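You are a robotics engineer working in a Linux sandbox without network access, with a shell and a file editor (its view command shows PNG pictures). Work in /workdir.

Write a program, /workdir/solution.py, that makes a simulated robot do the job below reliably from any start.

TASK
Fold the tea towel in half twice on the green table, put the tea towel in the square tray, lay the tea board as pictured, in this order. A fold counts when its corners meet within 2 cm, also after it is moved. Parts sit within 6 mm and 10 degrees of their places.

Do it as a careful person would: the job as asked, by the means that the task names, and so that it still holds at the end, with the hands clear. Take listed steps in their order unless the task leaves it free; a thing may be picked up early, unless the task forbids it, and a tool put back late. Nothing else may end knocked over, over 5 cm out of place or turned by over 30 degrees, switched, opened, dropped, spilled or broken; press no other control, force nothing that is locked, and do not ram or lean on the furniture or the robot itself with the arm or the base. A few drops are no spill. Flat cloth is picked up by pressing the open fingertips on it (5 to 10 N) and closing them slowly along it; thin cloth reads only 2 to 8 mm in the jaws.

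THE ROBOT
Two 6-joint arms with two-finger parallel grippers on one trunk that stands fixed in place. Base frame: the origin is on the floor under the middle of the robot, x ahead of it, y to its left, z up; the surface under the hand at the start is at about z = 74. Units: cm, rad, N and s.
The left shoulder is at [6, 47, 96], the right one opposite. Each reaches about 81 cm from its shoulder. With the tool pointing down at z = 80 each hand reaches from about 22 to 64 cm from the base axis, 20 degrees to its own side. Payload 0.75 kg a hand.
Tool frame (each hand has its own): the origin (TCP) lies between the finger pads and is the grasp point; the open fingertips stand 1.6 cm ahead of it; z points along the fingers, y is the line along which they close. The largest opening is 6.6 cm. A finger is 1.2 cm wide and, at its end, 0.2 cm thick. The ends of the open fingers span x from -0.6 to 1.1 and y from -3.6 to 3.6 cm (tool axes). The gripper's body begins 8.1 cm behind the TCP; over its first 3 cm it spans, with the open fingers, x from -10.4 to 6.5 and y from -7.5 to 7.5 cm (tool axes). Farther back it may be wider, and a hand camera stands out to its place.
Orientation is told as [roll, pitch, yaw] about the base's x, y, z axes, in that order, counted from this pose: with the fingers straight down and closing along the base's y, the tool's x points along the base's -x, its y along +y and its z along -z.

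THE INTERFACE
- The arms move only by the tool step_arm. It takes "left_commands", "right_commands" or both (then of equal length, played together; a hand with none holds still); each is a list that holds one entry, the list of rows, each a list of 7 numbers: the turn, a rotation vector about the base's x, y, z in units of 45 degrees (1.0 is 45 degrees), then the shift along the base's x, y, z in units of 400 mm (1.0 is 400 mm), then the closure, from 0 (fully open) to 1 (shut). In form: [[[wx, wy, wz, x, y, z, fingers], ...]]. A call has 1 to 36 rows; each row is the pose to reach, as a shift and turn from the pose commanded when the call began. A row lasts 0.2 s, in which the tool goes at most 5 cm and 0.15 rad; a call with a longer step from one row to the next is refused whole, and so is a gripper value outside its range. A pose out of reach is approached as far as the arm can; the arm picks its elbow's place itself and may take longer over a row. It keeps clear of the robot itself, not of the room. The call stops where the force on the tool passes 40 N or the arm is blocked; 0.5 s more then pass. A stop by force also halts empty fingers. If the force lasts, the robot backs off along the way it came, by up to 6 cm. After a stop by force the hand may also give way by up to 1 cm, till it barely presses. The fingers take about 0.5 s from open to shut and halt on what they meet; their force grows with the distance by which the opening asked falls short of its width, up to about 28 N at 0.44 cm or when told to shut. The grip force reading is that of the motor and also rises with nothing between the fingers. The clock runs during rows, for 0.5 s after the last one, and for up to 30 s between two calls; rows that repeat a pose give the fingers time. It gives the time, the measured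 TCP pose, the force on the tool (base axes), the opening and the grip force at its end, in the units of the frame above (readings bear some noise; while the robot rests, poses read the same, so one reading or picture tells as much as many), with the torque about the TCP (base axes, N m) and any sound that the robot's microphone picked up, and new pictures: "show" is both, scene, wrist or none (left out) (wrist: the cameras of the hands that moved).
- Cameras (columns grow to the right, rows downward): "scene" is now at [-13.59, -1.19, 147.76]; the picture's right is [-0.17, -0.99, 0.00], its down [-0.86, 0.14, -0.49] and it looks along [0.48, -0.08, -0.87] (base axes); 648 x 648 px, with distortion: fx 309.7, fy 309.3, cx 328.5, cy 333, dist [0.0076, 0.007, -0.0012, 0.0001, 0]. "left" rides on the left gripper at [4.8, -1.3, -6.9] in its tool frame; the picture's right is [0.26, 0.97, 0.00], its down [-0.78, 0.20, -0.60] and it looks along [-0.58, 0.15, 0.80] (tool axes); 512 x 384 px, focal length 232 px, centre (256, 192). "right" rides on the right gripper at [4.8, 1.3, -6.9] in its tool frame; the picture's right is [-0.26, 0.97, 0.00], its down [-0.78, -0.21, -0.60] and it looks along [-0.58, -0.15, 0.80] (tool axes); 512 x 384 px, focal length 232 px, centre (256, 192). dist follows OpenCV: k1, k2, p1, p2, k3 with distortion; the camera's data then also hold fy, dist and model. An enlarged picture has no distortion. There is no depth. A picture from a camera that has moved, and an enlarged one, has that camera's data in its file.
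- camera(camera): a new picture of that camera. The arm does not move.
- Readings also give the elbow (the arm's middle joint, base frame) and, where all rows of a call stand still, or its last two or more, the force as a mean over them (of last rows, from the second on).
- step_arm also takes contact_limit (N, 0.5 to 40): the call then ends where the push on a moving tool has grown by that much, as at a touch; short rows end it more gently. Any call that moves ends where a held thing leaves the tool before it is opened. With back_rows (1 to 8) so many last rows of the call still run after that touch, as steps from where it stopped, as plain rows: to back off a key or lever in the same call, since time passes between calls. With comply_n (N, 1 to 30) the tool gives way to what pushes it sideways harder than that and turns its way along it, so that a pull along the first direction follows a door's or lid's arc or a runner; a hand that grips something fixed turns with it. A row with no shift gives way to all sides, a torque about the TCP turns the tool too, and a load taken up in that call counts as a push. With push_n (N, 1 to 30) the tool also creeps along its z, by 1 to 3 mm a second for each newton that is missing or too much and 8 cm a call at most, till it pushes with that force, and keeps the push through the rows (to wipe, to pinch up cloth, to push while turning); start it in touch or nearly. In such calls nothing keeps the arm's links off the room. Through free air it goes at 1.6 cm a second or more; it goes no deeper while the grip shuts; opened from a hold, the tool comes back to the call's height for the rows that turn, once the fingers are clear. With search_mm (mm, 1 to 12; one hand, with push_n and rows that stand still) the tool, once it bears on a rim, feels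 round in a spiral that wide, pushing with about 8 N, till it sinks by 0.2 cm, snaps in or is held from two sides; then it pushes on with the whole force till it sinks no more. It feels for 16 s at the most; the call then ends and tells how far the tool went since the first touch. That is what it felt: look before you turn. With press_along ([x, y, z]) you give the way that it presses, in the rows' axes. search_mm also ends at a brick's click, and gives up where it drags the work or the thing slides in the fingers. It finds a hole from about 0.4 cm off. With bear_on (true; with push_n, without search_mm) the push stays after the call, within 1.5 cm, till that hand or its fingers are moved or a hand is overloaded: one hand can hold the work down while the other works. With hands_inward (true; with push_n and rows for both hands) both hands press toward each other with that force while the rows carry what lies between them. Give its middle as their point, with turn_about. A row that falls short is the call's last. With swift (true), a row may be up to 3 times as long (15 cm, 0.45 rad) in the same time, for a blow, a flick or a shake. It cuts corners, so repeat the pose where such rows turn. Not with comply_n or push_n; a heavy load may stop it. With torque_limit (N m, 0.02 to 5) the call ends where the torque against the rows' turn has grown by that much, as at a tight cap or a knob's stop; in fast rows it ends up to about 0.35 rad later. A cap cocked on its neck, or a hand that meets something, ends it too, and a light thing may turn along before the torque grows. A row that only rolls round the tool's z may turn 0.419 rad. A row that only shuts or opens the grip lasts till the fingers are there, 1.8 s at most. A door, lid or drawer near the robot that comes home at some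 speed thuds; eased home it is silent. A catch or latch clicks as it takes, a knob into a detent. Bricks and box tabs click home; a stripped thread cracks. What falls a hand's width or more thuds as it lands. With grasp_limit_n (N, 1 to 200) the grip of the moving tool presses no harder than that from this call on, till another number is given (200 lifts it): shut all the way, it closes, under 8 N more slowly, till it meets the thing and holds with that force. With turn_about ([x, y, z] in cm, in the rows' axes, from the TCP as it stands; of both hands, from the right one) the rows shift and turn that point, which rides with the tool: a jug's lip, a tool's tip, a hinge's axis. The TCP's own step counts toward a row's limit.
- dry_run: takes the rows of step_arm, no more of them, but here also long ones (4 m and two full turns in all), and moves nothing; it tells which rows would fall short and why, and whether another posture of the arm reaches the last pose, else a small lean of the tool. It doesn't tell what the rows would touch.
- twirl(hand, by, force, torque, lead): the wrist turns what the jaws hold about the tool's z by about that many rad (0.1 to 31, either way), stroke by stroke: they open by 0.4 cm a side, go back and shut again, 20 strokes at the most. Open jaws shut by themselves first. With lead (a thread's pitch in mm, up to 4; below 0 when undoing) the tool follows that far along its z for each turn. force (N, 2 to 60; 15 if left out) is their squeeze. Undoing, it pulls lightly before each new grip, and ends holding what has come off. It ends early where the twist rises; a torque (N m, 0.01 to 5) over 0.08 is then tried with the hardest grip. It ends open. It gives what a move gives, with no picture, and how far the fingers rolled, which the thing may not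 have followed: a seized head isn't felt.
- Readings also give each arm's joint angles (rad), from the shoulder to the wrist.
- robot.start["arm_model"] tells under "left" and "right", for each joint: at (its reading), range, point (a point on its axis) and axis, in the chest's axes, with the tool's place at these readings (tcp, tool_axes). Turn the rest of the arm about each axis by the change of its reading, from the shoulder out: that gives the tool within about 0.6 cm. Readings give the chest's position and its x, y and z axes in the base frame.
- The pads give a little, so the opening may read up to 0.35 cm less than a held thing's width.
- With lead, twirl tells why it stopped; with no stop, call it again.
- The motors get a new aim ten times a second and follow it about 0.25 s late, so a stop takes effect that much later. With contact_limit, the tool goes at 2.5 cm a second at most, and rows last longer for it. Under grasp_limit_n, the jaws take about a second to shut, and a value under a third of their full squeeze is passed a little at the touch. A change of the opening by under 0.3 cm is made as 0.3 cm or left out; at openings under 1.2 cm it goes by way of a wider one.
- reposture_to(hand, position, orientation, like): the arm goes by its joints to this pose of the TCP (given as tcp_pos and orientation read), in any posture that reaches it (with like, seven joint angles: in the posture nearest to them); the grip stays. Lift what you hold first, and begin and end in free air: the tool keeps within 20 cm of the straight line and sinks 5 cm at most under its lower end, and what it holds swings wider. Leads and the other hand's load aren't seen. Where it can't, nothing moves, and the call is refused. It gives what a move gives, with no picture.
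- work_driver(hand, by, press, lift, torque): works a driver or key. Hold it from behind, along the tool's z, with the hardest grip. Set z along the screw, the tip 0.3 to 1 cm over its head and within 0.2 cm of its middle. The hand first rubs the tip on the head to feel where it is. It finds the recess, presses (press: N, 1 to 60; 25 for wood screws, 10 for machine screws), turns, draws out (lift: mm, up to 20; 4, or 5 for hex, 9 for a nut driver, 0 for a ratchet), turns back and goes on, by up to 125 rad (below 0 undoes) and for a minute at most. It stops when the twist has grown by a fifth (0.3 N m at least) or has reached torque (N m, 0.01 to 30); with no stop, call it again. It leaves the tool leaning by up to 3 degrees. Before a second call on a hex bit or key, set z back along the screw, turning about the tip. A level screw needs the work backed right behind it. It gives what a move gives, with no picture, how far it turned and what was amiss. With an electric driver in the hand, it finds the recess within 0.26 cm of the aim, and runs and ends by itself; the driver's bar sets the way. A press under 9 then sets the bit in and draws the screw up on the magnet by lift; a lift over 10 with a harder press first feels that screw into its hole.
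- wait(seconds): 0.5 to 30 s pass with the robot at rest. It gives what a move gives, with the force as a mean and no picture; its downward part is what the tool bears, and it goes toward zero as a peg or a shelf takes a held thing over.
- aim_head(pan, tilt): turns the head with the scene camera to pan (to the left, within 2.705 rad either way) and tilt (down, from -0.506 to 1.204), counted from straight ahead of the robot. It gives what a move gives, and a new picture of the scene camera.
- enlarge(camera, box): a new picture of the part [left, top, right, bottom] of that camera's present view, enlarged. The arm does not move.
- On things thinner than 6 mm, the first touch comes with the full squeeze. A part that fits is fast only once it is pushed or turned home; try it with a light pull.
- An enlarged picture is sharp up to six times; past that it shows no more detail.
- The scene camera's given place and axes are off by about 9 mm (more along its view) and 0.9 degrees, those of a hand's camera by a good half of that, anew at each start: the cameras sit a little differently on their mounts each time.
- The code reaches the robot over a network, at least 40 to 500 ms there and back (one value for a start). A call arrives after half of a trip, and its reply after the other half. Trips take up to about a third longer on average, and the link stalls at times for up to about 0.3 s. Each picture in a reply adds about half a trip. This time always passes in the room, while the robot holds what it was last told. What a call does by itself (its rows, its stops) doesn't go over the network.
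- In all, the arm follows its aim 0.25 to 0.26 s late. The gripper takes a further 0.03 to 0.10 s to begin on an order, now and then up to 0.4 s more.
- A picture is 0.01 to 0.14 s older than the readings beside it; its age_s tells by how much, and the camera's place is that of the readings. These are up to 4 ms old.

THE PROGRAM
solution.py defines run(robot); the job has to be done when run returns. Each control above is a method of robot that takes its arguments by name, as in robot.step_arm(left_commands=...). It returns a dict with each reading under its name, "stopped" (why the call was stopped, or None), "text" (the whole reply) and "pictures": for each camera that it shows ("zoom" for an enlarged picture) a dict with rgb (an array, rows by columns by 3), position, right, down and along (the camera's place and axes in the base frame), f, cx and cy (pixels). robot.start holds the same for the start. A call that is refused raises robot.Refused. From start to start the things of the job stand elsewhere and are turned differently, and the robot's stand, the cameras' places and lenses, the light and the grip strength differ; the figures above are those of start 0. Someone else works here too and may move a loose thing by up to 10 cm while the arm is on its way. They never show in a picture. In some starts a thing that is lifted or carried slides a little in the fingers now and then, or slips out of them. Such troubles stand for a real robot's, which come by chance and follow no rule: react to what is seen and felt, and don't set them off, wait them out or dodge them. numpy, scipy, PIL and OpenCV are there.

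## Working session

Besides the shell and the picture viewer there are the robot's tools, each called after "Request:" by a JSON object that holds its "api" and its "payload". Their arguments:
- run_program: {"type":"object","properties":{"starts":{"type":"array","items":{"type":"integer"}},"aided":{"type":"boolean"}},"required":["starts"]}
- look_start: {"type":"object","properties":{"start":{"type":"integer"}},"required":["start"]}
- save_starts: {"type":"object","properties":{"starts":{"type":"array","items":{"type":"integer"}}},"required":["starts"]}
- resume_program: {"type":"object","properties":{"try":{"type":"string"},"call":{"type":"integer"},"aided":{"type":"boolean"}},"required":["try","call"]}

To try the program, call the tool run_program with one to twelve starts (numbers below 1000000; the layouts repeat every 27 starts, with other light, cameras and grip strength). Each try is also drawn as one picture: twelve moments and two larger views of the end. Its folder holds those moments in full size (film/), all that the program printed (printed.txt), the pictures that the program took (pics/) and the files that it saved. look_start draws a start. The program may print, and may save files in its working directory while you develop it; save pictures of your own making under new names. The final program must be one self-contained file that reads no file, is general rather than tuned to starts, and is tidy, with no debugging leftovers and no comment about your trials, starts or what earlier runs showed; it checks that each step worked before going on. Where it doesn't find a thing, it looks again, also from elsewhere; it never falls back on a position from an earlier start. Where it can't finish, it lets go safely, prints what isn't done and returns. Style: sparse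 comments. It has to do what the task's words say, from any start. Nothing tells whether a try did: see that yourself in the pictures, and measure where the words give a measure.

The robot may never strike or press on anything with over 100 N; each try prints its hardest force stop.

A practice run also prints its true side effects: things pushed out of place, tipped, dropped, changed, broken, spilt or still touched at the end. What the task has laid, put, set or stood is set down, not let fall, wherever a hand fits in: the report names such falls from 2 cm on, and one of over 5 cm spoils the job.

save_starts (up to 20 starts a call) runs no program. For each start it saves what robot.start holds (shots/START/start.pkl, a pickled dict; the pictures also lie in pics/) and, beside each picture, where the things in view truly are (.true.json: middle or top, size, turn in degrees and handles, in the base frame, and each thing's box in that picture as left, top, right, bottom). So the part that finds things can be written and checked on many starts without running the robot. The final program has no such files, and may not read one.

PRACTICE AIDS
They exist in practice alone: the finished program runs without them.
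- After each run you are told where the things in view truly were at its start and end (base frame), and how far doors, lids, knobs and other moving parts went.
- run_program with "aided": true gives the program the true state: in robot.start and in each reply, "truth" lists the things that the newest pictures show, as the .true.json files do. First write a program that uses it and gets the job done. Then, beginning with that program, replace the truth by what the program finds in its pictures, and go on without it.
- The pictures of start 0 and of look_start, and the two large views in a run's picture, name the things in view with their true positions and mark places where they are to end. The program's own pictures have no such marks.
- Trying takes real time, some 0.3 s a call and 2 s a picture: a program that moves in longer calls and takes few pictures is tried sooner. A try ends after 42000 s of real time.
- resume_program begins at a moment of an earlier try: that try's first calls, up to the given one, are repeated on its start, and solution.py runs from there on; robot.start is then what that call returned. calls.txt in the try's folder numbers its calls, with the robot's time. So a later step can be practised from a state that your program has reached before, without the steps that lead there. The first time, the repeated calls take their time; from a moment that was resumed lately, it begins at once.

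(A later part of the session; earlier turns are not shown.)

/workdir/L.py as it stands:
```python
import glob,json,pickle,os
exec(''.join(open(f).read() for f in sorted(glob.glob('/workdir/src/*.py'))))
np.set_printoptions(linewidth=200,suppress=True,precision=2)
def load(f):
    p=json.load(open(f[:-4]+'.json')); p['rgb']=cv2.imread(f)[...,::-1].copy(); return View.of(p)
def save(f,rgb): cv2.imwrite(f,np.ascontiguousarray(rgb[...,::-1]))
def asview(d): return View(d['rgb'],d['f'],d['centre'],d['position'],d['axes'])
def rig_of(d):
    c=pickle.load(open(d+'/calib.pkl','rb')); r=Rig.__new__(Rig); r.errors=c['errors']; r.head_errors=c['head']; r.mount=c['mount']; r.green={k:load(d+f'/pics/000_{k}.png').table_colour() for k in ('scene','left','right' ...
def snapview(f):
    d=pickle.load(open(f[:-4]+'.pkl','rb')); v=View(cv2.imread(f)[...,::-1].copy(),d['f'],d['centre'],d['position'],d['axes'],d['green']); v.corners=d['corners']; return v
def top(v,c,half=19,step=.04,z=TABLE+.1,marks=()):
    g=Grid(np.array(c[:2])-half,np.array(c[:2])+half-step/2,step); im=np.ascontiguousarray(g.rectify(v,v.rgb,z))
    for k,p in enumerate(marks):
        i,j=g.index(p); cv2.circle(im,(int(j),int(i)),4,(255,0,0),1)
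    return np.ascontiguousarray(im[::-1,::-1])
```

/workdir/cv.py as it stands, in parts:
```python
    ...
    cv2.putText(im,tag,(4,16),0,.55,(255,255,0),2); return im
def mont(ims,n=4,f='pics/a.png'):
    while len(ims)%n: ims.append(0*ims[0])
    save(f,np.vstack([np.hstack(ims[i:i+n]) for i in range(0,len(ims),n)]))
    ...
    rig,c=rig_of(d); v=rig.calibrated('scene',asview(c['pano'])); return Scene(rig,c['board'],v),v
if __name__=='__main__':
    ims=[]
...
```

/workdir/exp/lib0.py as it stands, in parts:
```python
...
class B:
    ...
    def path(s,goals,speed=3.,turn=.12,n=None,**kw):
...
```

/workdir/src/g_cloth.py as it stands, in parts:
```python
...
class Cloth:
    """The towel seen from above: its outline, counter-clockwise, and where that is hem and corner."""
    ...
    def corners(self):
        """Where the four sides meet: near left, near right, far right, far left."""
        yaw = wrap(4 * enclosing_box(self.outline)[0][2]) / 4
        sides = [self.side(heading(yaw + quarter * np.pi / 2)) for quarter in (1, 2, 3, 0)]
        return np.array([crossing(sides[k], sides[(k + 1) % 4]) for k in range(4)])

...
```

Request:
{"api": "run_program", "payload": {"starts": [12,19,14,22,20,11,15,17], "aided": true}}

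```text
start 12: the program ran to its end; ended at 163 s after 101 calls; force stops 0; side effects: none; picture: runs/025_start12/film.png
truly, at the start (base frame, cm): tea towel middle [51.9, -4.1, 75.9], its own corners [[40.7, 2.4, 74.1], [49.9, -7.0, 74.1], [60.7, -13.7, 74.1], [59.0, 7.4, 74.1]], 41% lying open; green table top [58.8, 20.0, 74.0], turned 90.0 degrees; basket top [60.7, 28.7, 74.5], turned -91.0 degrees; bamboo tea board middle [45.1, -38.1, 75.1], turned -93.0 degrees; cup stand middle [30.6, 36.6, 74.6], turned -101.0 degrees; celadon cup middle [43.6, 34.9, 76.0], turned -97.0 degrees; cup stand middle [42.5, 22.1, 74.6], turned 40.0 degrees; celadon cup middle [44.8, 10.2, 76.0], turned -109.0 degrees; cup stand middle [30.8, 19.5, 74.6], turned -65.0 degrees; celadon cup middle [34.9, 2.5, 76.0], turned -146.0 degrees; small clay pot middle [77.4, -43.5, 76.8], turned -147.0 degrees; steel infuser middle [60.8, -20.6, 75.8], turned 132.0 degrees; clay lid middle [47.4, -21.7, 75.5], turned -87.0 degrees; square tray middle [60.7, 28.7, 75.5], turned -91.0 degrees; thumb nut middle [35.8, 43.0, 74.5], turned -90.0 degrees; thumb nut middle [30.8, 43.0, 74.5], turned -90.0 degrees
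truly, at the end (base frame, cm): tea towel middle [38.1, -2.0, 74.1], its own corners [[24.9, 13.1, 74.4], [23.1, -13.6, 74.2], [51.0, -17.0, 74.1], [53.2, 11.1, 74.1]], 97% lying open; green table top [58.8, 20.0, 74.0], turned 90.0 degrees; basket top [60.7, 28.7, 74.5], turned -91.0 degrees; bamboo tea board middle [45.1, -38.1, 75.1], turned -93.0 degrees; cup stand middle [30.6, 36.6, 74.6], turned -101.0 degrees; celadon cup middle [43.6, 34.9, 76.0], turned -97.0 degrees; cup stand middle [42.5, 22.1, 74.6], turned 40.0 degrees; celadon cup middle [29.1, 29.6, 76.0], turned -109.0 degrees; cup stand middle [30.8, 19.5, 74.6], turned -65.0 degrees; celadon cup middle [35.4, 26.2, 76.0], turned -126.0 degrees; small clay pot middle [77.4, -43.5, 76.8], turned -147.0 degrees; steel infuser middle [60.8, -20.6, 75.8], turned 132.0 degrees; clay lid middle [47.4, -21.7, 75.5], turned -87.0 degrees; thumb nut middle [30.8, 43.0, 74.5], turned -90.0 degrees; thumb nut middle [30.8, 48.0, 74.5], turned -90.0 degrees; thumb nut middle [35.8, 43.0, 74.5], turned -90.0 degrees
flat after 2

start 19: the program ran to its end; ended at 348 s after 194 calls; force stops 0; side effects: none; picture: runs/025_start19/film.png
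truly, at the start (base frame, cm): tea towel middle [48.0, -13.6, 75.9], its own corners [[43.5, -6.2, 74.3], [43.5, -15.6, 74.1], [57.7, -18.9, 74.2], [52.9, -2.9, 74.1]], 34% lying open; green table top [58.8, 15.0, 74.0], turned 90.0 degrees; basket top [57.2, 22.1, 74.5], turned -106.0 degrees; bamboo tea board middle [46.2, -44.4, 75.1], turned -90.0 degrees; cup stand middle [29.6, 26.3, 74.6], turned -86.0 degrees; celadon cup middle [37.8, 27.5, 76.0], turned -26.0 degrees; cup stand middle [36.0, -12.2, 74.6], turned -176.0 degrees; celadon cup middle [51.2, 0.3, 76.0], turned 95.0 degrees; cup stand middle [59.7, 3.0, 74.6], turned 25.0 degrees; celadon cup middle [30.5, 15.0, 76.0], turned -142.0 degrees; small clay pot middle [79.9, -44.4, 76.8], turned -89.0 degrees; steel infuser middle [67.1, -14.0, 75.8], turned -115.0 degrees; clay lid middle [30.6, -21.7, 75.5], turned 29.0 degrees; square tray middle [57.2, 22.1, 75.5], turned -106.0 degrees; thumb nut middle [35.8, 38.0, 74.5], turned -90.0 degrees; thumb nut middle [30.8, 38.0, 74.5], turned -90.0 degrees
truly, at the end (base frame, cm): tea towel middle [48.8, -6.9, 74.5], its own corners [[31.5, 0.9, 74.1], [46.7, -20.8, 74.1], [60.8, -13.9, 74.1], [54.5, 5.5, 74.1]], 78% lying open; green table top [58.8, 15.0, 74.0], turned 90.0 degrees; basket top [57.2, 22.1, 74.5], turned -106.0 degrees; bamboo tea board middle [46.2, -44.4, 75.1], turned -90.0 degrees; cup stand middle [29.6, 26.3, 74.6], turned -86.0 degrees; celadon cup middle [37.8, 27.5, 76.0], turned -26.0 degrees; cup stand middle [29.5, -29.6, 74.6], turned -177.0 degrees; celadon cup middle [39.7, 15.9, 76.0], turned 66.0 degrees; cup stand middle [64.2, 45.7, 74.6], turned 78.0 degrees; celadon cup middle [30.5, 15.0, 76.0], turned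 -142.0 degrees; small clay pot middle [79.9, -44.4, 76.8], turned -89.0 degrees; steel infuser middle [67.1, -14.0, 75.8], turned -115.0 degrees; clay lid middle [36.9, -29.9, 75.5], turned 4.0 degrees; thumb nut middle [30.8, 43.0, 74.5], turned -90.0 degrees; cell clamp middle [32.8, 49.2, 74.4], turned -90.0 degrees; thumb nut middle [35.8, 43.0, 74.5], turned -90.0 degrees
trouble enough

start 14: the program ran to its end; ended at 297 s after 163 calls; force stops 0; side effects: none; picture: runs/025_start14/film.png
truly, at the start (base frame, cm): tea towel middle [50.2, -4.2, 75.9], its own corners [[45.4, 4.7, 74.1], [46.4, -7.1, 74.1], [57.8, -11.8, 74.1], [59.2, 6.2, 74.1]], 34% lying open; green table top [58.8, 25.0, 74.0], turned 90.0 degrees; basket top [56.6, 32.5, 74.5], turned -88.0 degrees; bamboo tea board middle [43.8, -33.5, 75.1], turned -90.0 degrees; cup stand middle [32.3, 32.2, 74.6], turned -50.0 degrees; celadon cup middle [33.9, 41.7, 76.0], turned 36.0 degrees; cup stand middle [35.4, 7.7, 74.6], turned -57.0 degrees; celadon cup middle [41.1, 33.1, 76.0], turned -87.0 degrees; cup stand middle [28.7, 20.9, 74.6], turned -93.0 degrees; celadon cup middle [50.2, 12.7, 76.0], turned 129.0 degrees; small clay pot middle [72.6, -35.0, 76.8], turned 148.0 degrees; steel infuser middle [64.6, 11.3, 75.8], turned 162.0 degrees; clay lid middle [51.5, -14.4, 75.5], turned 83.0 degrees; square tray middle [56.6, 32.5, 75.5], turned -88.0 degrees; thumb nut middle [35.8, 48.0, 74.5], turned -90.0 degrees; circuit board middle [43.8, 50.5, 75.0], turned -90.0 degrees
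truly, at the end (base frame, cm): tea towel middle [34.4, 2.0, 74.1], its own corners [[22.6, 8.6, 67.4], [28.1, -16.1, 74.8], [53.1, -3.6, 74.1], [36.7, 13.7, 74.1]], 81% lying open; green table top [58.8, 25.0, 74.0], turned 90.0 degrees; basket top [56.6, 32.5, 74.5], turned -88.0 degrees; bamboo tea board middle [43.8, -33.5, 75.1], turned -90.0 degrees; cup stand middle [32.3, 32.2, 74.6], turned -50.0 degrees; celadon cup middle [33.9, 41.7, 76.0], turned 36.0 degrees; cup stand middle [36.4, 23.6, 74.6], turned -47.0 degrees; celadon cup middle [41.1, 33.1, 76.0], turned -87.0 degrees; cup stand middle [28.7, 20.9, 74.6], turned -93.0 degrees; celadon cup middle [41.7, 40.5, 76.0], turned 129.0 degrees; small clay pot middle [72.6, -35.0, 76.8], turned 148.0 degrees; steel infuser middle [64.6, 11.3, 75.8], turned 162.0 degrees; clay lid middle [63.3, -40.8, 75.5], turned 52.0 degrees; thumb nut middle [30.8, 48.0, 74.5], turned -90.0 degrees; thumb nut middle [35.8, 48.0, 74.5], turned -90.0 degrees; thumb nut middle [30.8, 53.0, 74.5], turned -90.0 degrees
trouble enough

start 22: the program ran to its end; ended at 260 s after 153 calls; force stops 0; side effects: none; picture: runs/025_start22/film.png
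truly, at the start (base frame, cm): tea towel middle [57.1, -16.1, 75.8], its own corners [[47.4, -6.0, 75.2], [54.4, -19.2, 74.1], [65.5, -24.8, 74.1], [65.2, -6.8, 74.1]], 37% lying open; green table top [58.8, 10.0, 74.0], turned 90.0 degrees; basket top [66.1, 16.2, 74.5], turned 171.0 degrees; bamboo tea board middle [43.8, -48.5, 75.1], turned -90.0 degrees; cup stand middle [29.0, 27.2, 74.6], turned -100.0 degrees; celadon cup middle [40.1, 27.6, 76.0], turned -81.0 degrees; cup stand middle [46.4, 18.6, 74.6], turned 20.0 degrees; celadon cup middle [32.0, -5.8, 76.0], turned 93.0 degrees; cup stand middle [37.6, 14.2, 74.6], turned 165.0 degrees; celadon cup middle [44.9, -1.1, 76.0], turned -64.0 degrees; small clay pot middle [67.1, -50.9, 76.8], turned -71.0 degrees; steel infuser middle [55.4, -34.5, 75.8], turned 82.0 degrees; clay lid middle [64.9, -37.8, 75.5], turned -69.0 degrees; thumb nut middle [35.8, 33.0, 74.5], turned -90.0 degrees; thumb nut middle [30.8, 33.0, 74.5], turned -90.0 degrees; square tray middle [66.1, 16.2, 75.5], turned 171.0 degrees
truly, at the end (base frame, cm): tea towel middle [37.7, -13.0, 75.0], its own corners [[34.9, -9.2, 74.1], [43.9, -15.9, 74.1], [49.2, -11.3, 74.1], [27.6, -0.8, 74.1]], 49% lying open; green table top [58.8, 10.0, 74.0], turned 90.0 degrees; basket top [66.1, 16.2, 74.5], turned 171.0 degrees; bamboo tea board middle [43.8, -48.5, 75.1], turned -90.0 degrees; cup stand middle [29.0, 27.2, 74.6], turned -100.0 degrees; celadon cup middle [40.1, 27.6, 76.0], turned -81.0 degrees; cup stand middle [46.4, 18.6, 74.6], turned 20.0 degrees; celadon cup middle [29.5, 12.4, 76.0], turned 94.0 degrees; cup stand middle [37.6, 14.2, 74.6], turned 165.0 degrees; celadon cup middle [34.6, 21.4, 76.0], turned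 -14.0 degrees; small clay pot middle [67.1, -50.9, 76.8], turned -71.0 degrees; steel infuser middle [55.4, -34.5, 75.8], turned 82.0 degrees; clay lid middle [64.9, -37.8, 75.5], turned -69.0 degrees; cell clamp middle [32.8, 44.2, 74.4], turned -90.0 degrees; cell clamp middle [32.8, 49.0, 74.4], turned -90.0 degrees; thumb nut middle [30.8, 38.0, 74.5], turned -90.0 degrees
trouble enough

start 20: the program ran to its end; ended at 393 s after 194 calls; force stops 0; side effects: none; picture: runs/025_start20/film.png
truly, at the start (base frame, cm): tea towel middle [56.0, -8.3, 75.8], its own corners [[49.8, -0.1, 74.1], [57.3, -8.1, 74.1], [66.0, -15.5, 74.2], [59.8, -0.2, 74.1]], 33% lying open; green table top [63.8, 20.0, 74.0], turned 90.0 degrees; basket top [63.0, 20.8, 74.5], turned -90.0 degrees; bamboo tea board middle [48.8, -38.5, 75.1], turned -90.0 degrees; cup stand middle [33.0, 36.2, 74.6], turned -61.0 degrees; celadon cup middle [63.9, 39.6, 76.0], turned -4.0 degrees; cup stand middle [41.2, 8.5, 74.6], turned 147.0 degrees; celadon cup middle [38.1, -12.8, 76.0], turned -111.0 degrees; cup stand middle [31.5, 15.2, 74.6], turned -83.0 degrees; celadon cup middle [44.7, 32.9, 76.0], turned 148.0 degrees; small clay pot middle [77.8, -39.6, 76.8], turned -13.0 degrees; steel infuser middle [64.8, -20.9, 75.8], turned 93.0 degrees; clay lid middle [50.0, -18.1, 75.5], turned -1.0 degrees; square tray middle [63.0, 20.8, 75.5], turned -90.0 degrees; thumb nut middle [35.8, 43.0, 74.5], turned -90.0 degrees; thumb nut middle [40.8, 43.0, 74.5], turned -90.0 degrees
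truly, at the end (base frame, cm): tea towel middle [39.5, -4.5, 74.3], its own corners [[28.5, -21.0, 74.0], [55.2, -14.2, 74.1], [49.7, 10.6, 74.5], [31.5, 2.1, 74.3]], 84% lying open; green table top [63.8, 20.0, 74.0], turned 90.0 degrees; basket top [63.0, 20.8, 74.5], turned -90.0 degrees; bamboo tea board middle [48.8, -38.5, 75.1], turned -90.0 degrees; cup stand middle [33.0, 36.2, 74.6], turned -61.0 degrees; celadon cup middle [63.9, 39.6, 76.0], turned -4.0 degrees; cup stand middle [39.6, 16.2, 74.6], turned 156.0 degrees; celadon cup middle [47.9, 15.6, 76.0], turned -41.0 degrees; cup stand middle [31.5, 15.2, 74.6], turned -83.0 degrees; celadon cup middle [44.7, 32.9, 76.0], turned 148.0 degrees; small clay pot middle [77.8, -39.6, 76.8], turned -13.0 degrees; steel infuser middle [68.4, -33.6, 75.8], turned 84.0 degrees; clay lid middle [68.5, -44.1, 75.5], turned -29.0 degrees; thumb nut middle [35.8, 43.0, 74.5], turned -90.0 degrees; thumb nut middle [35.8, 48.0, 74.5], turned -90.0 degrees; thumb nut middle [40.8, 43.0, 74.5], turned -90.0 degrees
trouble enough

start 11: the program ran to its end; ended at 335 s after 197 calls; force stops 0; side effects: none; picture: runs/025_start11/film.png
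truly, at the start (base frame, cm): tea towel middle [50.4, -11.1, 75.9], its own corners [[45.6, -2.1, 74.5], [49.8, -14.4, 74.1], [59.8, -16.9, 74.2], [54.0, -1.6, 74.1]], 33% lying open; green table top [58.8, 15.0, 74.0], turned 90.0 degrees; basket top [58.0, 20.2, 74.5], turned -2.0 degrees; bamboo tea board middle [41.8, -40.8, 75.1], turned -90.0 degrees; cup stand middle [29.6, 29.5, 74.6], turned -11.0 degrees; celadon cup middle [38.0, 29.3, 76.0], turned -83.0 degrees; cup stand middle [36.1, 15.8, 74.6], turned -62.0 degrees; celadon cup middle [36.3, 7.1, 76.0], turned -165.0 degrees; cup stand middle [36.0, -17.4, 74.6], turned 123.0 degrees; celadon cup middle [37.7, -2.4, 76.0], turned -136.0 degrees; small clay pot middle [63.0, -47.9, 76.8], turned 83.0 degrees; steel infuser middle [53.8, -24.8, 75.8], turned -105.0 degrees; clay lid middle [45.1, -25.2, 75.5], turned 70.0 degrees; square tray middle [58.0, 20.2, 75.5], turned -2.0 degrees; thumb nut middle [35.8, 38.0, 74.5], turned -90.0 degrees; thumb nut middle [30.8, 38.0, 74.5], turned -90.0 degrees
truly, at the end (base frame, cm): tea towel middle [44.2, -9.2, 74.2], its own corners [[30.5, 5.0, 74.1], [30.2, -23.6, 74.1], [58.4, -22.2, 75.3], [57.2, 4.8, 74.1]], 97% lying open; green table top [58.8, 15.0, 74.0], turned 90.0 degrees; basket top [58.0, 20.2, 74.5], turned -2.0 degrees; bamboo tea board middle [41.8, -40.8, 75.1], turned -90.0 degrees; cup stand middle [29.6, 29.5, 74.6], turned -11.0 degrees; celadon cup middle [38.0, 29.3, 76.0], turned -83.0 degrees; cup stand middle [36.1, 15.8, 74.6], turned -62.0 degrees; celadon cup middle [29.2, 19.8, 76.0], turned -163.0 degrees; cup stand middle [61.8, -29.9, 74.6], turned 133.0 degrees; celadon cup middle [42.5, 21.0, 76.0], turned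 -116.0 degrees; small clay pot middle [63.0, -47.9, 76.8], turned 83.0 degrees; steel infuser middle [53.8, -27.1, 75.8], turned -106.0 degrees; clay lid middle [67.3, -40.7, 75.5], turned 27.0 degrees; thumb nut middle [30.8, 43.0, 74.5], turned -90.0 degrees; thumb nut middle [35.8, 43.0, 74.5], turned -90.0 degrees; cell clamp middle [32.8, 49.2, 74.4], turned -90.0 degrees
flat after 5

start 15: the program ran to its end; ended at 339 s after 189 calls; force stops 0; side effects: none; picture: runs/025_start15/film.png
truly, at the start (base frame, cm): tea towel middle [53.9, 1.4, 75.6], its own corners [[49.9, 7.5, 74.1], [52.6, -0.2, 74.1], [60.7, -12.5, 74.1], [58.5, 6.9, 74.1]], 32% lying open; green table top [58.8, 25.0, 74.0], turned 90.0 degrees; basket top [58.0, 32.9, 74.5], turned -98.0 degrees; bamboo tea board middle [43.8, -33.5, 75.1], turned -90.0 degrees; cup stand middle [51.4, 11.5, 74.6], turned -5.0 degrees; celadon cup middle [28.3, 35.5, 76.0], turned 162.0 degrees; cup stand middle [32.1, 7.1, 74.6], turned -8.0 degrees; celadon cup middle [39.3, -8.8, 76.0], turned -81.0 degrees; cup stand middle [29.1, 22.3, 74.6], turned -177.0 degrees; celadon cup middle [39.7, 26.7, 76.0], turned -110.0 degrees; small clay pot middle [70.7, -37.6, 76.8], turned 138.0 degrees; steel infuser middle [66.6, -17.4, 75.8], turned -67.0 degrees; clay lid middle [49.2, -12.6, 75.5], turned -69.0 degrees
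truly, at the end (base frame, cm): tea towel middle [33.3, -2.3, 74.6], its own corners [[28.8, 16.9, 74.1], [28.6, -7.8, 74.1], [36.8, -13.0, 74.1], [47.7, -1.7, 74.1]], 61% lying open; green table top [58.8, 25.0, 74.0], turned 90.0 degrees; basket top [58.0, 32.9, 74.5], turned -98.0 degrees; bamboo tea board middle [43.8, -33.5, 75.1], turned -90.0 degrees; cup stand middle [33.7, 41.9, 74.6], turned 68.0 degrees; celadon cup middle [28.3, 35.5, 76.0], turned 162.0 degrees; cup stand middle [36.6, 34.2, 74.6], turned 32.0 degrees; celadon cup middle [42.9, 39.4, 76.0], turned -36.0 degrees; cup stand middle [29.1, 22.3, 74.6], turned -177.0 degrees; celadon cup middle [39.7, 26.7, 76.0], turned -110.0 degrees; small clay pot middle [70.7, -37.6, 76.8], turned 138.0 degrees; steel infuser middle [66.6, -17.4, 75.8], turned -67.0 degrees; clay lid middle [63.4, -40.7, 75.5], turned -99.0 degrees; thumb nut middle [30.8, 48.0, 74.5], turned -90.0 degrees; thumb nut middle [35.8, 48.0, 74.5], turned -90.0 degrees; thumb nut middle [30.8, 53.0, 74.5], turned -90.0 degrees
trouble enough

start 17: the program ran to its end; ended at 331 s after 175 calls; force stops 0; side effects: none; picture: runs/025_start17/film.png
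truly, at the start (base frame, cm): tea towel middle [52.8, -2.7, 75.9], its own corners [[49.1, 4.6, 74.7], [49.1, -5.5, 74.1], [62.0, -9.1, 74.1], [63.1, 1.0, 74.6]], 31% lying open; green table top [58.8, 25.0, 74.0], turned 90.0 degrees; basket top [59.7, 20.8, 74.5], turned 176.0 degrees; bamboo tea board middle [43.8, -33.5, 75.1], turned -90.0 degrees; cup stand middle [43.0, 33.2, 74.6], turned -96.0 degrees; celadon cup middle [35.0, 27.8, 76.0], turned 96.0 degrees; cup stand middle [29.9, 15.7, 74.6], turned 92.0 degrees; celadon cup middle [29.2, -2.4, 76.0], turned -111.0 degrees; cup stand middle [37.9, 16.0, 74.6], turned 162.0 degrees; celadon cup middle [40.4, 7.9, 76.0], turned 95.0 degrees; small clay pot middle [73.6, -36.6, 76.8], turned 90.0 degrees; steel infuser middle [64.0, -17.2, 75.8], turned -30.0 degrees; clay lid middle [40.0, -6.2, 75.5], turned -8.0 degrees; square tray middle [59.7, 20.8, 75.5], turned 176.0 degrees
truly, at the end (base frame, cm): tea towel middle [46.8, -6.4, 74.3], its own corners [[28.5, 0.5, 74.1], [42.5, -19.9, 74.1], [63.4, -10.9, 74.2], [49.9, 6.3, 75.1]], 87% lying open; green table top [58.8, 25.0, 74.0], turned 90.0 degrees; basket top [60.7, 22.3, 74.5], turned 174.0 degrees; bamboo tea board middle [43.8, -33.5, 75.1], turned -90.0 degrees; cup stand middle [43.0, 33.2, 74.6], turned -96.0 degrees; celadon cup middle [35.0, 27.8, 76.0], turned 96.0 degrees; cup stand middle [29.9, 15.7, 74.6], turned 92.0 degrees; celadon cup middle [29.1, 23.4, 76.0], turned -71.0 degrees; cup stand middle [37.9, 16.0, 74.6], turned 162.0 degrees; celadon cup middle [35.3, 35.7, 76.0], turned 125.0 degrees; small clay pot middle [73.6, -36.6, 76.8], turned 90.0 degrees; steel infuser middle [64.0, -17.2, 75.8], turned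 -30.0 degrees; clay lid middle [44.9, 20.5, 75.5], turned -9.0 degrees; thumb nut middle [30.8, 48.0, 74.5], turned -90.0 degrees; thumb nut middle [35.8, 48.0, 74.5], turned -90.0 degrees; thumb nut middle [30.8, 53.0, 74.5], turned -90.0 degrees
trouble enough
```

```bash
cd /workdir; cat > seq.py <<'E'
# seq.py RUN starts... : rows of top views of the snaps
from L import *
import sys
def snapcloth(f):
    d=pickle.load(open(f[:-4]+'.pkl','rb')); v=snapview(f); o=np.unpackbits(d['others'])[:v.rgb.shape[0]*v.rgb.shape[1]].reshape(v.rgb.shape[:2])>0
    return v,Cloth(v,d['middle'],d['floor'],o)
def row(d,n,size=260,half=21,skip=0):
    ims=[]
    for f in sorted(glob.glob(d+'/s[0-9]*.png'))[skip:][:n]:
        v=snapview(f); c=v.corners.mean(0) if v.corners is not None else [44,0]
        im=top(v,c,half,2*half/size); im=cv2.resize(im,(size,size)); cv2.putText(im,d.split('start')[1]+':'+os.path.basename(f)[1:-4]+' (%.0f,%.0f)'%tuple(c[:2]),(3,14),0,.45,(255,255,0),1); ims.append(im)
    return np.hstack(ims+[np.zeros((size,size,3),np.uint8)]*(n-len(ims)))
if __name__=='__main__':
    n=int(os.environ.get('N',6)); save('pics/a.png',np.vstack([row(f'runs/{sys.argv[1]}_start{s}',n,int(os.environ.get('S',260)),int(os.environ.get('H',21)),int(os.environ.get('K',0))) for s in sys.argv[2:]]))
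E
python3 seq.py 025 12 19 14 22 20 11; cp pics/a.png pics/b.png; python3 seq.py 025 15 17; for s in 12 19 14; do echo == $s; grep -v -e adjust -e '^scene' -e gauge -e STATE -e set_aside -e lies_flat -e flaws runs/025_start$s/log.txt | sed 's/array//g; s/np.float64//g' | cut -c1-230; done
```

```text
== 12
zone [44.  -0.4]
#58 t=78.5 rt=161 SNAP [[40.5, 2.6, 0.1], [49.7, -6.8, 0.1], [60.5, -13.5, 0.1], [58.8, 7.6, 0.1]] top 79.7
   plan [18.2, 15.4, 15.3] 15.6 (1, 18.0)
#69 t=100.3 pinch True [('left', ([59.37,  2.97]), -56, 42, 'tip-aim', ([ 0.29, -0.08,  0.26]), 0.23), ('right', ([ 60.28, -10.78]), 45, 30, 'tip-aim', ([0.07, 0.27, 0.42]), 0.22)]
   [call 72 stopped] stopped in row 2 (right hand): the force on the tool changed by as much as was asked; the 
#70-72 t=107.9 rt=307 stretch 14.40 19.30 1 -> 15.69
#81 t=122.5 rt=394 SNAP [[31.5, 13.1, 0.1], [32.0, -15.1, 0.1], [59.9, -12.6, 0.1], [59.9, 11.9, 0.1]] top 76.6
   plan [26.4, 25.9, 25.9] 25.2 (-1, 20.0)
#87 t=136.3 pinch True [('left', ([33.6 ,  8.77]), -90, 12, 'tip-aim', ([-0.06, -0.14,  0.16]), 0.22), ('right', ([ 33.9 , -11.11]), 90, 22, 'tip-aim', ([ 0.26, -0.01,  0.41]), 0.23)]
#88-88 t=140.3 rt=465 stretch 19.29 21.50 -1 -> 19.29
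#97 t=156.0 rt=558 SNAP [[24.7, 13.3, 0.4], [22.9, -13.4, 0.2], [50.8, -16.8, 0.1], [53.0, 11.3, 0.1]] top 75.1
#98-101 t=162.6 rt=569 put_down  -> None
#98-101 t=162.6 rt=569 fold_once <<run_path>.Cloth object at 0x7f80733a4050> -> False
== 19
zone [44.  -7.2]
#102 t=151.0 rt=328 SNAP [[43.3, -6.4, 0.3], [43.3, -15.8, 0.1], [57.5, -19.1, 0.2], [52.7, -3.1, 0.1]] top 79.6
   plan [14.4, 12.4, 11.6] 10.9 (1, 17.5)
#108 t=166.0 pinch True [('left', ([54.32, -7.76]), -48, 48, 'tip-aim', ([ 0.26, -0.51,  0.3 ]), 1.15), ('right', ([ 57.76, -19.06]), 96, 22, 'tip-aim', ([-0.  ,  0.36,  0.34]), 0.99)]
   [call 111 stopped] stopped in row 2 (left hand): the force on the tool changed by as much as was asked; the c
#109-111 t=173.7 rt=436 stretch 14.00 18.75 1 -> 15.03
#120 t=189.3 rt=524 SNAP [[32.3, -1.0, 0.1], [36.6, -15.2, 0.1], [55.1, -16.6, 0.1], [59.4, 4.1, 0.2]] top 76.6
   plan [21.1, 18.8, 18.7] 11.2 (-1, 17.0)
#121-129 t=209.1 rt=595 draw_near <<run_path>.Cloth object at 0x7ff5a43c3ed0> 186 280 -> True
#134 t=210.2 rt=606 SNAP [[27.4, -1.3, 0.1], [35.9, -14.5, 0.1], [54.7, -15.5, 0.1], [53.4, 8.2, 0.1]] top 76.2
   plan [22.6, 21.8, 21.2] 21.0 (1, 26.5)
#140 t=224.6 pinch True [('left', ([53.56, -1.86]), -69, 42, 'tip-aim', ([ 0.37, -0.56,  0.29]), 0.21), ('right', ([ 46.77, -16.5 ]), -4, 0, 'tip-aim', ([0.09, 0.06, 0.19]), 0.21)]
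   [call 143 stopped] stopped in row 3 (right hand): the force on the tool changed by as much as was asked; the 
#141-143 t=233.6 rt=738 stretch 19 25 1 -> 17.10
#152 t=249.2 rt=844 SNAP [[28.7, -2.0, 0.1], [46.7, -20.9, 0.1], [62.5, -11.4, 0.1], [50.1, 5.0, 0.1]] top 76.3
   plan [23.3, 22.8, 22.5] 22.2 (-1, 23.0)
#158 t=266.1 pinch True [('left', ([33.14, -4.42]), -58, 22, 'tip-aim', ([-0.01, -0.39,  0.29]), 0.36), ('right', ([ 47.51, -19.52]), 154, 12, 'tip-aim', ([0.23, 0.21, 0.33]), 0.23)]
   [call 161 stopped] stopped in row 1 (left hand): the force on the tool changed by as much as was asked; the c
#159-161 t=273.7 rt=965 stretch 20.25 24.80 -1 -> 21.01
#170 t=290.3 rt=1069 SNAP [[25.0, 7.3, 0.8], [28.7, -16.5, 0.1], [44.2, -22.1, 0.1], [51.0, 1.7, 1.4]] top 76.3
   plan [26.4, 26.4, 26.2] 24.4 (1, 26.5)
#181 t=319.0 pinch True [('left', ([48.49, -6.61]), -77, 42, 'tip-aim', ([ 0.21, -0.32,  0.34]), 0.21), ('right', ([ 37.88, -21.02]), -7, 0, 'tip-aim', ([0.43, 0.53, 0.2 ]), 0.57)]
   [call 184 stopped] stopped in row 2 (right hand): the force on the tool changed by as much as was asked; the 
#182-184 t=327.9 rt=1273 stretch 19 25 1 -> 17.63
#193 t=344.4 rt=1364 SNAP [[31.3, 0.7, 0.1], [46.5, -21.0, 0.1], [60.6, -14.1, 0.1], [54.3, 5.3, 0.1]] top 77.1
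== 14
zone [43.2  0. ]
#73 t=105.8 rt=209 SNAP [[44.7, 4.7, 0.1], [45.7, -7.1, 0.1], [57.1, -11.8, 0.1], [58.5, 6.2, 0.1]] top 79.5
   plan [11.6] 9.6 (1, 16.0)
#79 t=123.5 pinch True [('left', ([58.39,  1.35]), -63, 48, 'tip-aim', ([ 0.37, -0.52,  0.37]), 0.5), ('right', ([ 56.65, -10.01]), 81, 30, 'tip-aim', ([0.55, 0.33, 0.31]), 0.23)]
   [call 82 stopped] stopped in row 2 (left hand): the force on the tool changed by as much as was asked; the c
#80-82 t=131.4 rt=376 stretch 12.80 17.10 1 -> 14.06
#91 t=146.6 rt=469 SNAP [[31.8, 13.4, 0.2], [30.3, -11.9, 1.3], [58.3, -13.0, 0.1], [58.0, 10.7, 0.1]] top 77.2
   plan [26.4, 25.4, 25.0] 19.0 (1, 26.75)
#92-100 t=168.0 rt=540 draw_near <<run_path>.Cloth object at 0x7ffbad613ed0> 352 14 -> True
#105 t=169.0 rt=550 SNAP [[30.6, 19.1, 0.2], [20.6, 7.4, 1.2], [38.4, -11.0, 0.1], [56.5, 9.4, 0.1]] top 77.1
   plan [24.9, 24.9, 24.7] 22.1 (1, 26.5)
#116 t=191.7 pinch True [('left', ([48.01,  0.23]), -108, 36, 'tip-aim', ([ 0.51, -0.58,  0.28]), 0.22), ('right', ([30.09,  1.49]), -32, 12, 'tip-aim', ([0.45, 0.77, 0.23]), 0.23)]
   [call 119 stopped] stopped in row 2 (left hand): the force on the tool changed by as much as was asked; the c
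#117-119 t=201.8 rt=717 stretch 19 25 1 -> 18.80
#128 t=217.3 rt=818 SNAP [[29.3, 2.1, 0.2], [48.9, -17.6, 0.6], [50.1, -0.5, 0.1], [50.8, 12.5, 0.1]] top 76.0
   plan [25.1, 23.8, 22.8] 23.7 (-1, 19.5)
#134 t=238.7 pinch True [('left', ([33.96,  0.51]), -46, 22, 'tip-aim', ([ 0.42, -0.83,  0.19]), 0.49), ('right', ([ 47.69, -12.92]), 140, 12, 'tip-aim', ([0.56, 0.26, 0.23]), 0.38)]
   [call 135 stopped] stopped in row 4 (right hand): the held thing left the tool; the commanded pose is now the
#135-139 t=249.8 rt=957 put_down  -> None
#144 t=250.8 rt=966 SNAP [[28.6, 1.4, 2.4], [47.5, -17.1, 1.0], [50.1, -0.7, 0.3], [48.0, 12.0, 0.1]] top 76.7
   plan [24.2, 24.2, 23.7] 23.3 (-1, 26.5)
#150 t=271.4 pinch True [('left', ([36.83,  5.04]), -133, 0, 'tip-aim', ([ 0.42, -0.53,  0.07]), 0.52), ('right', ([ 44.21, -11.04]), 136, 30, 'tip-aim', ([0.18, 0.04, 0.35]), 0.59)]
   [call 153 stopped] stopped in row 2 (left hand): the force on the tool changed by as much as was asked; the c
#151-153 t=278.7 rt=1095 stretch 19 25 -1 -> 19.78
#162 t=294.2 rt=1188 SNAP [[21.9, 8.6, -6.6], [27.4, -16.1, 0.8], [52.4, -3.6, 0.1], [36.0, 13.7, 0.1]] top 76.6
```

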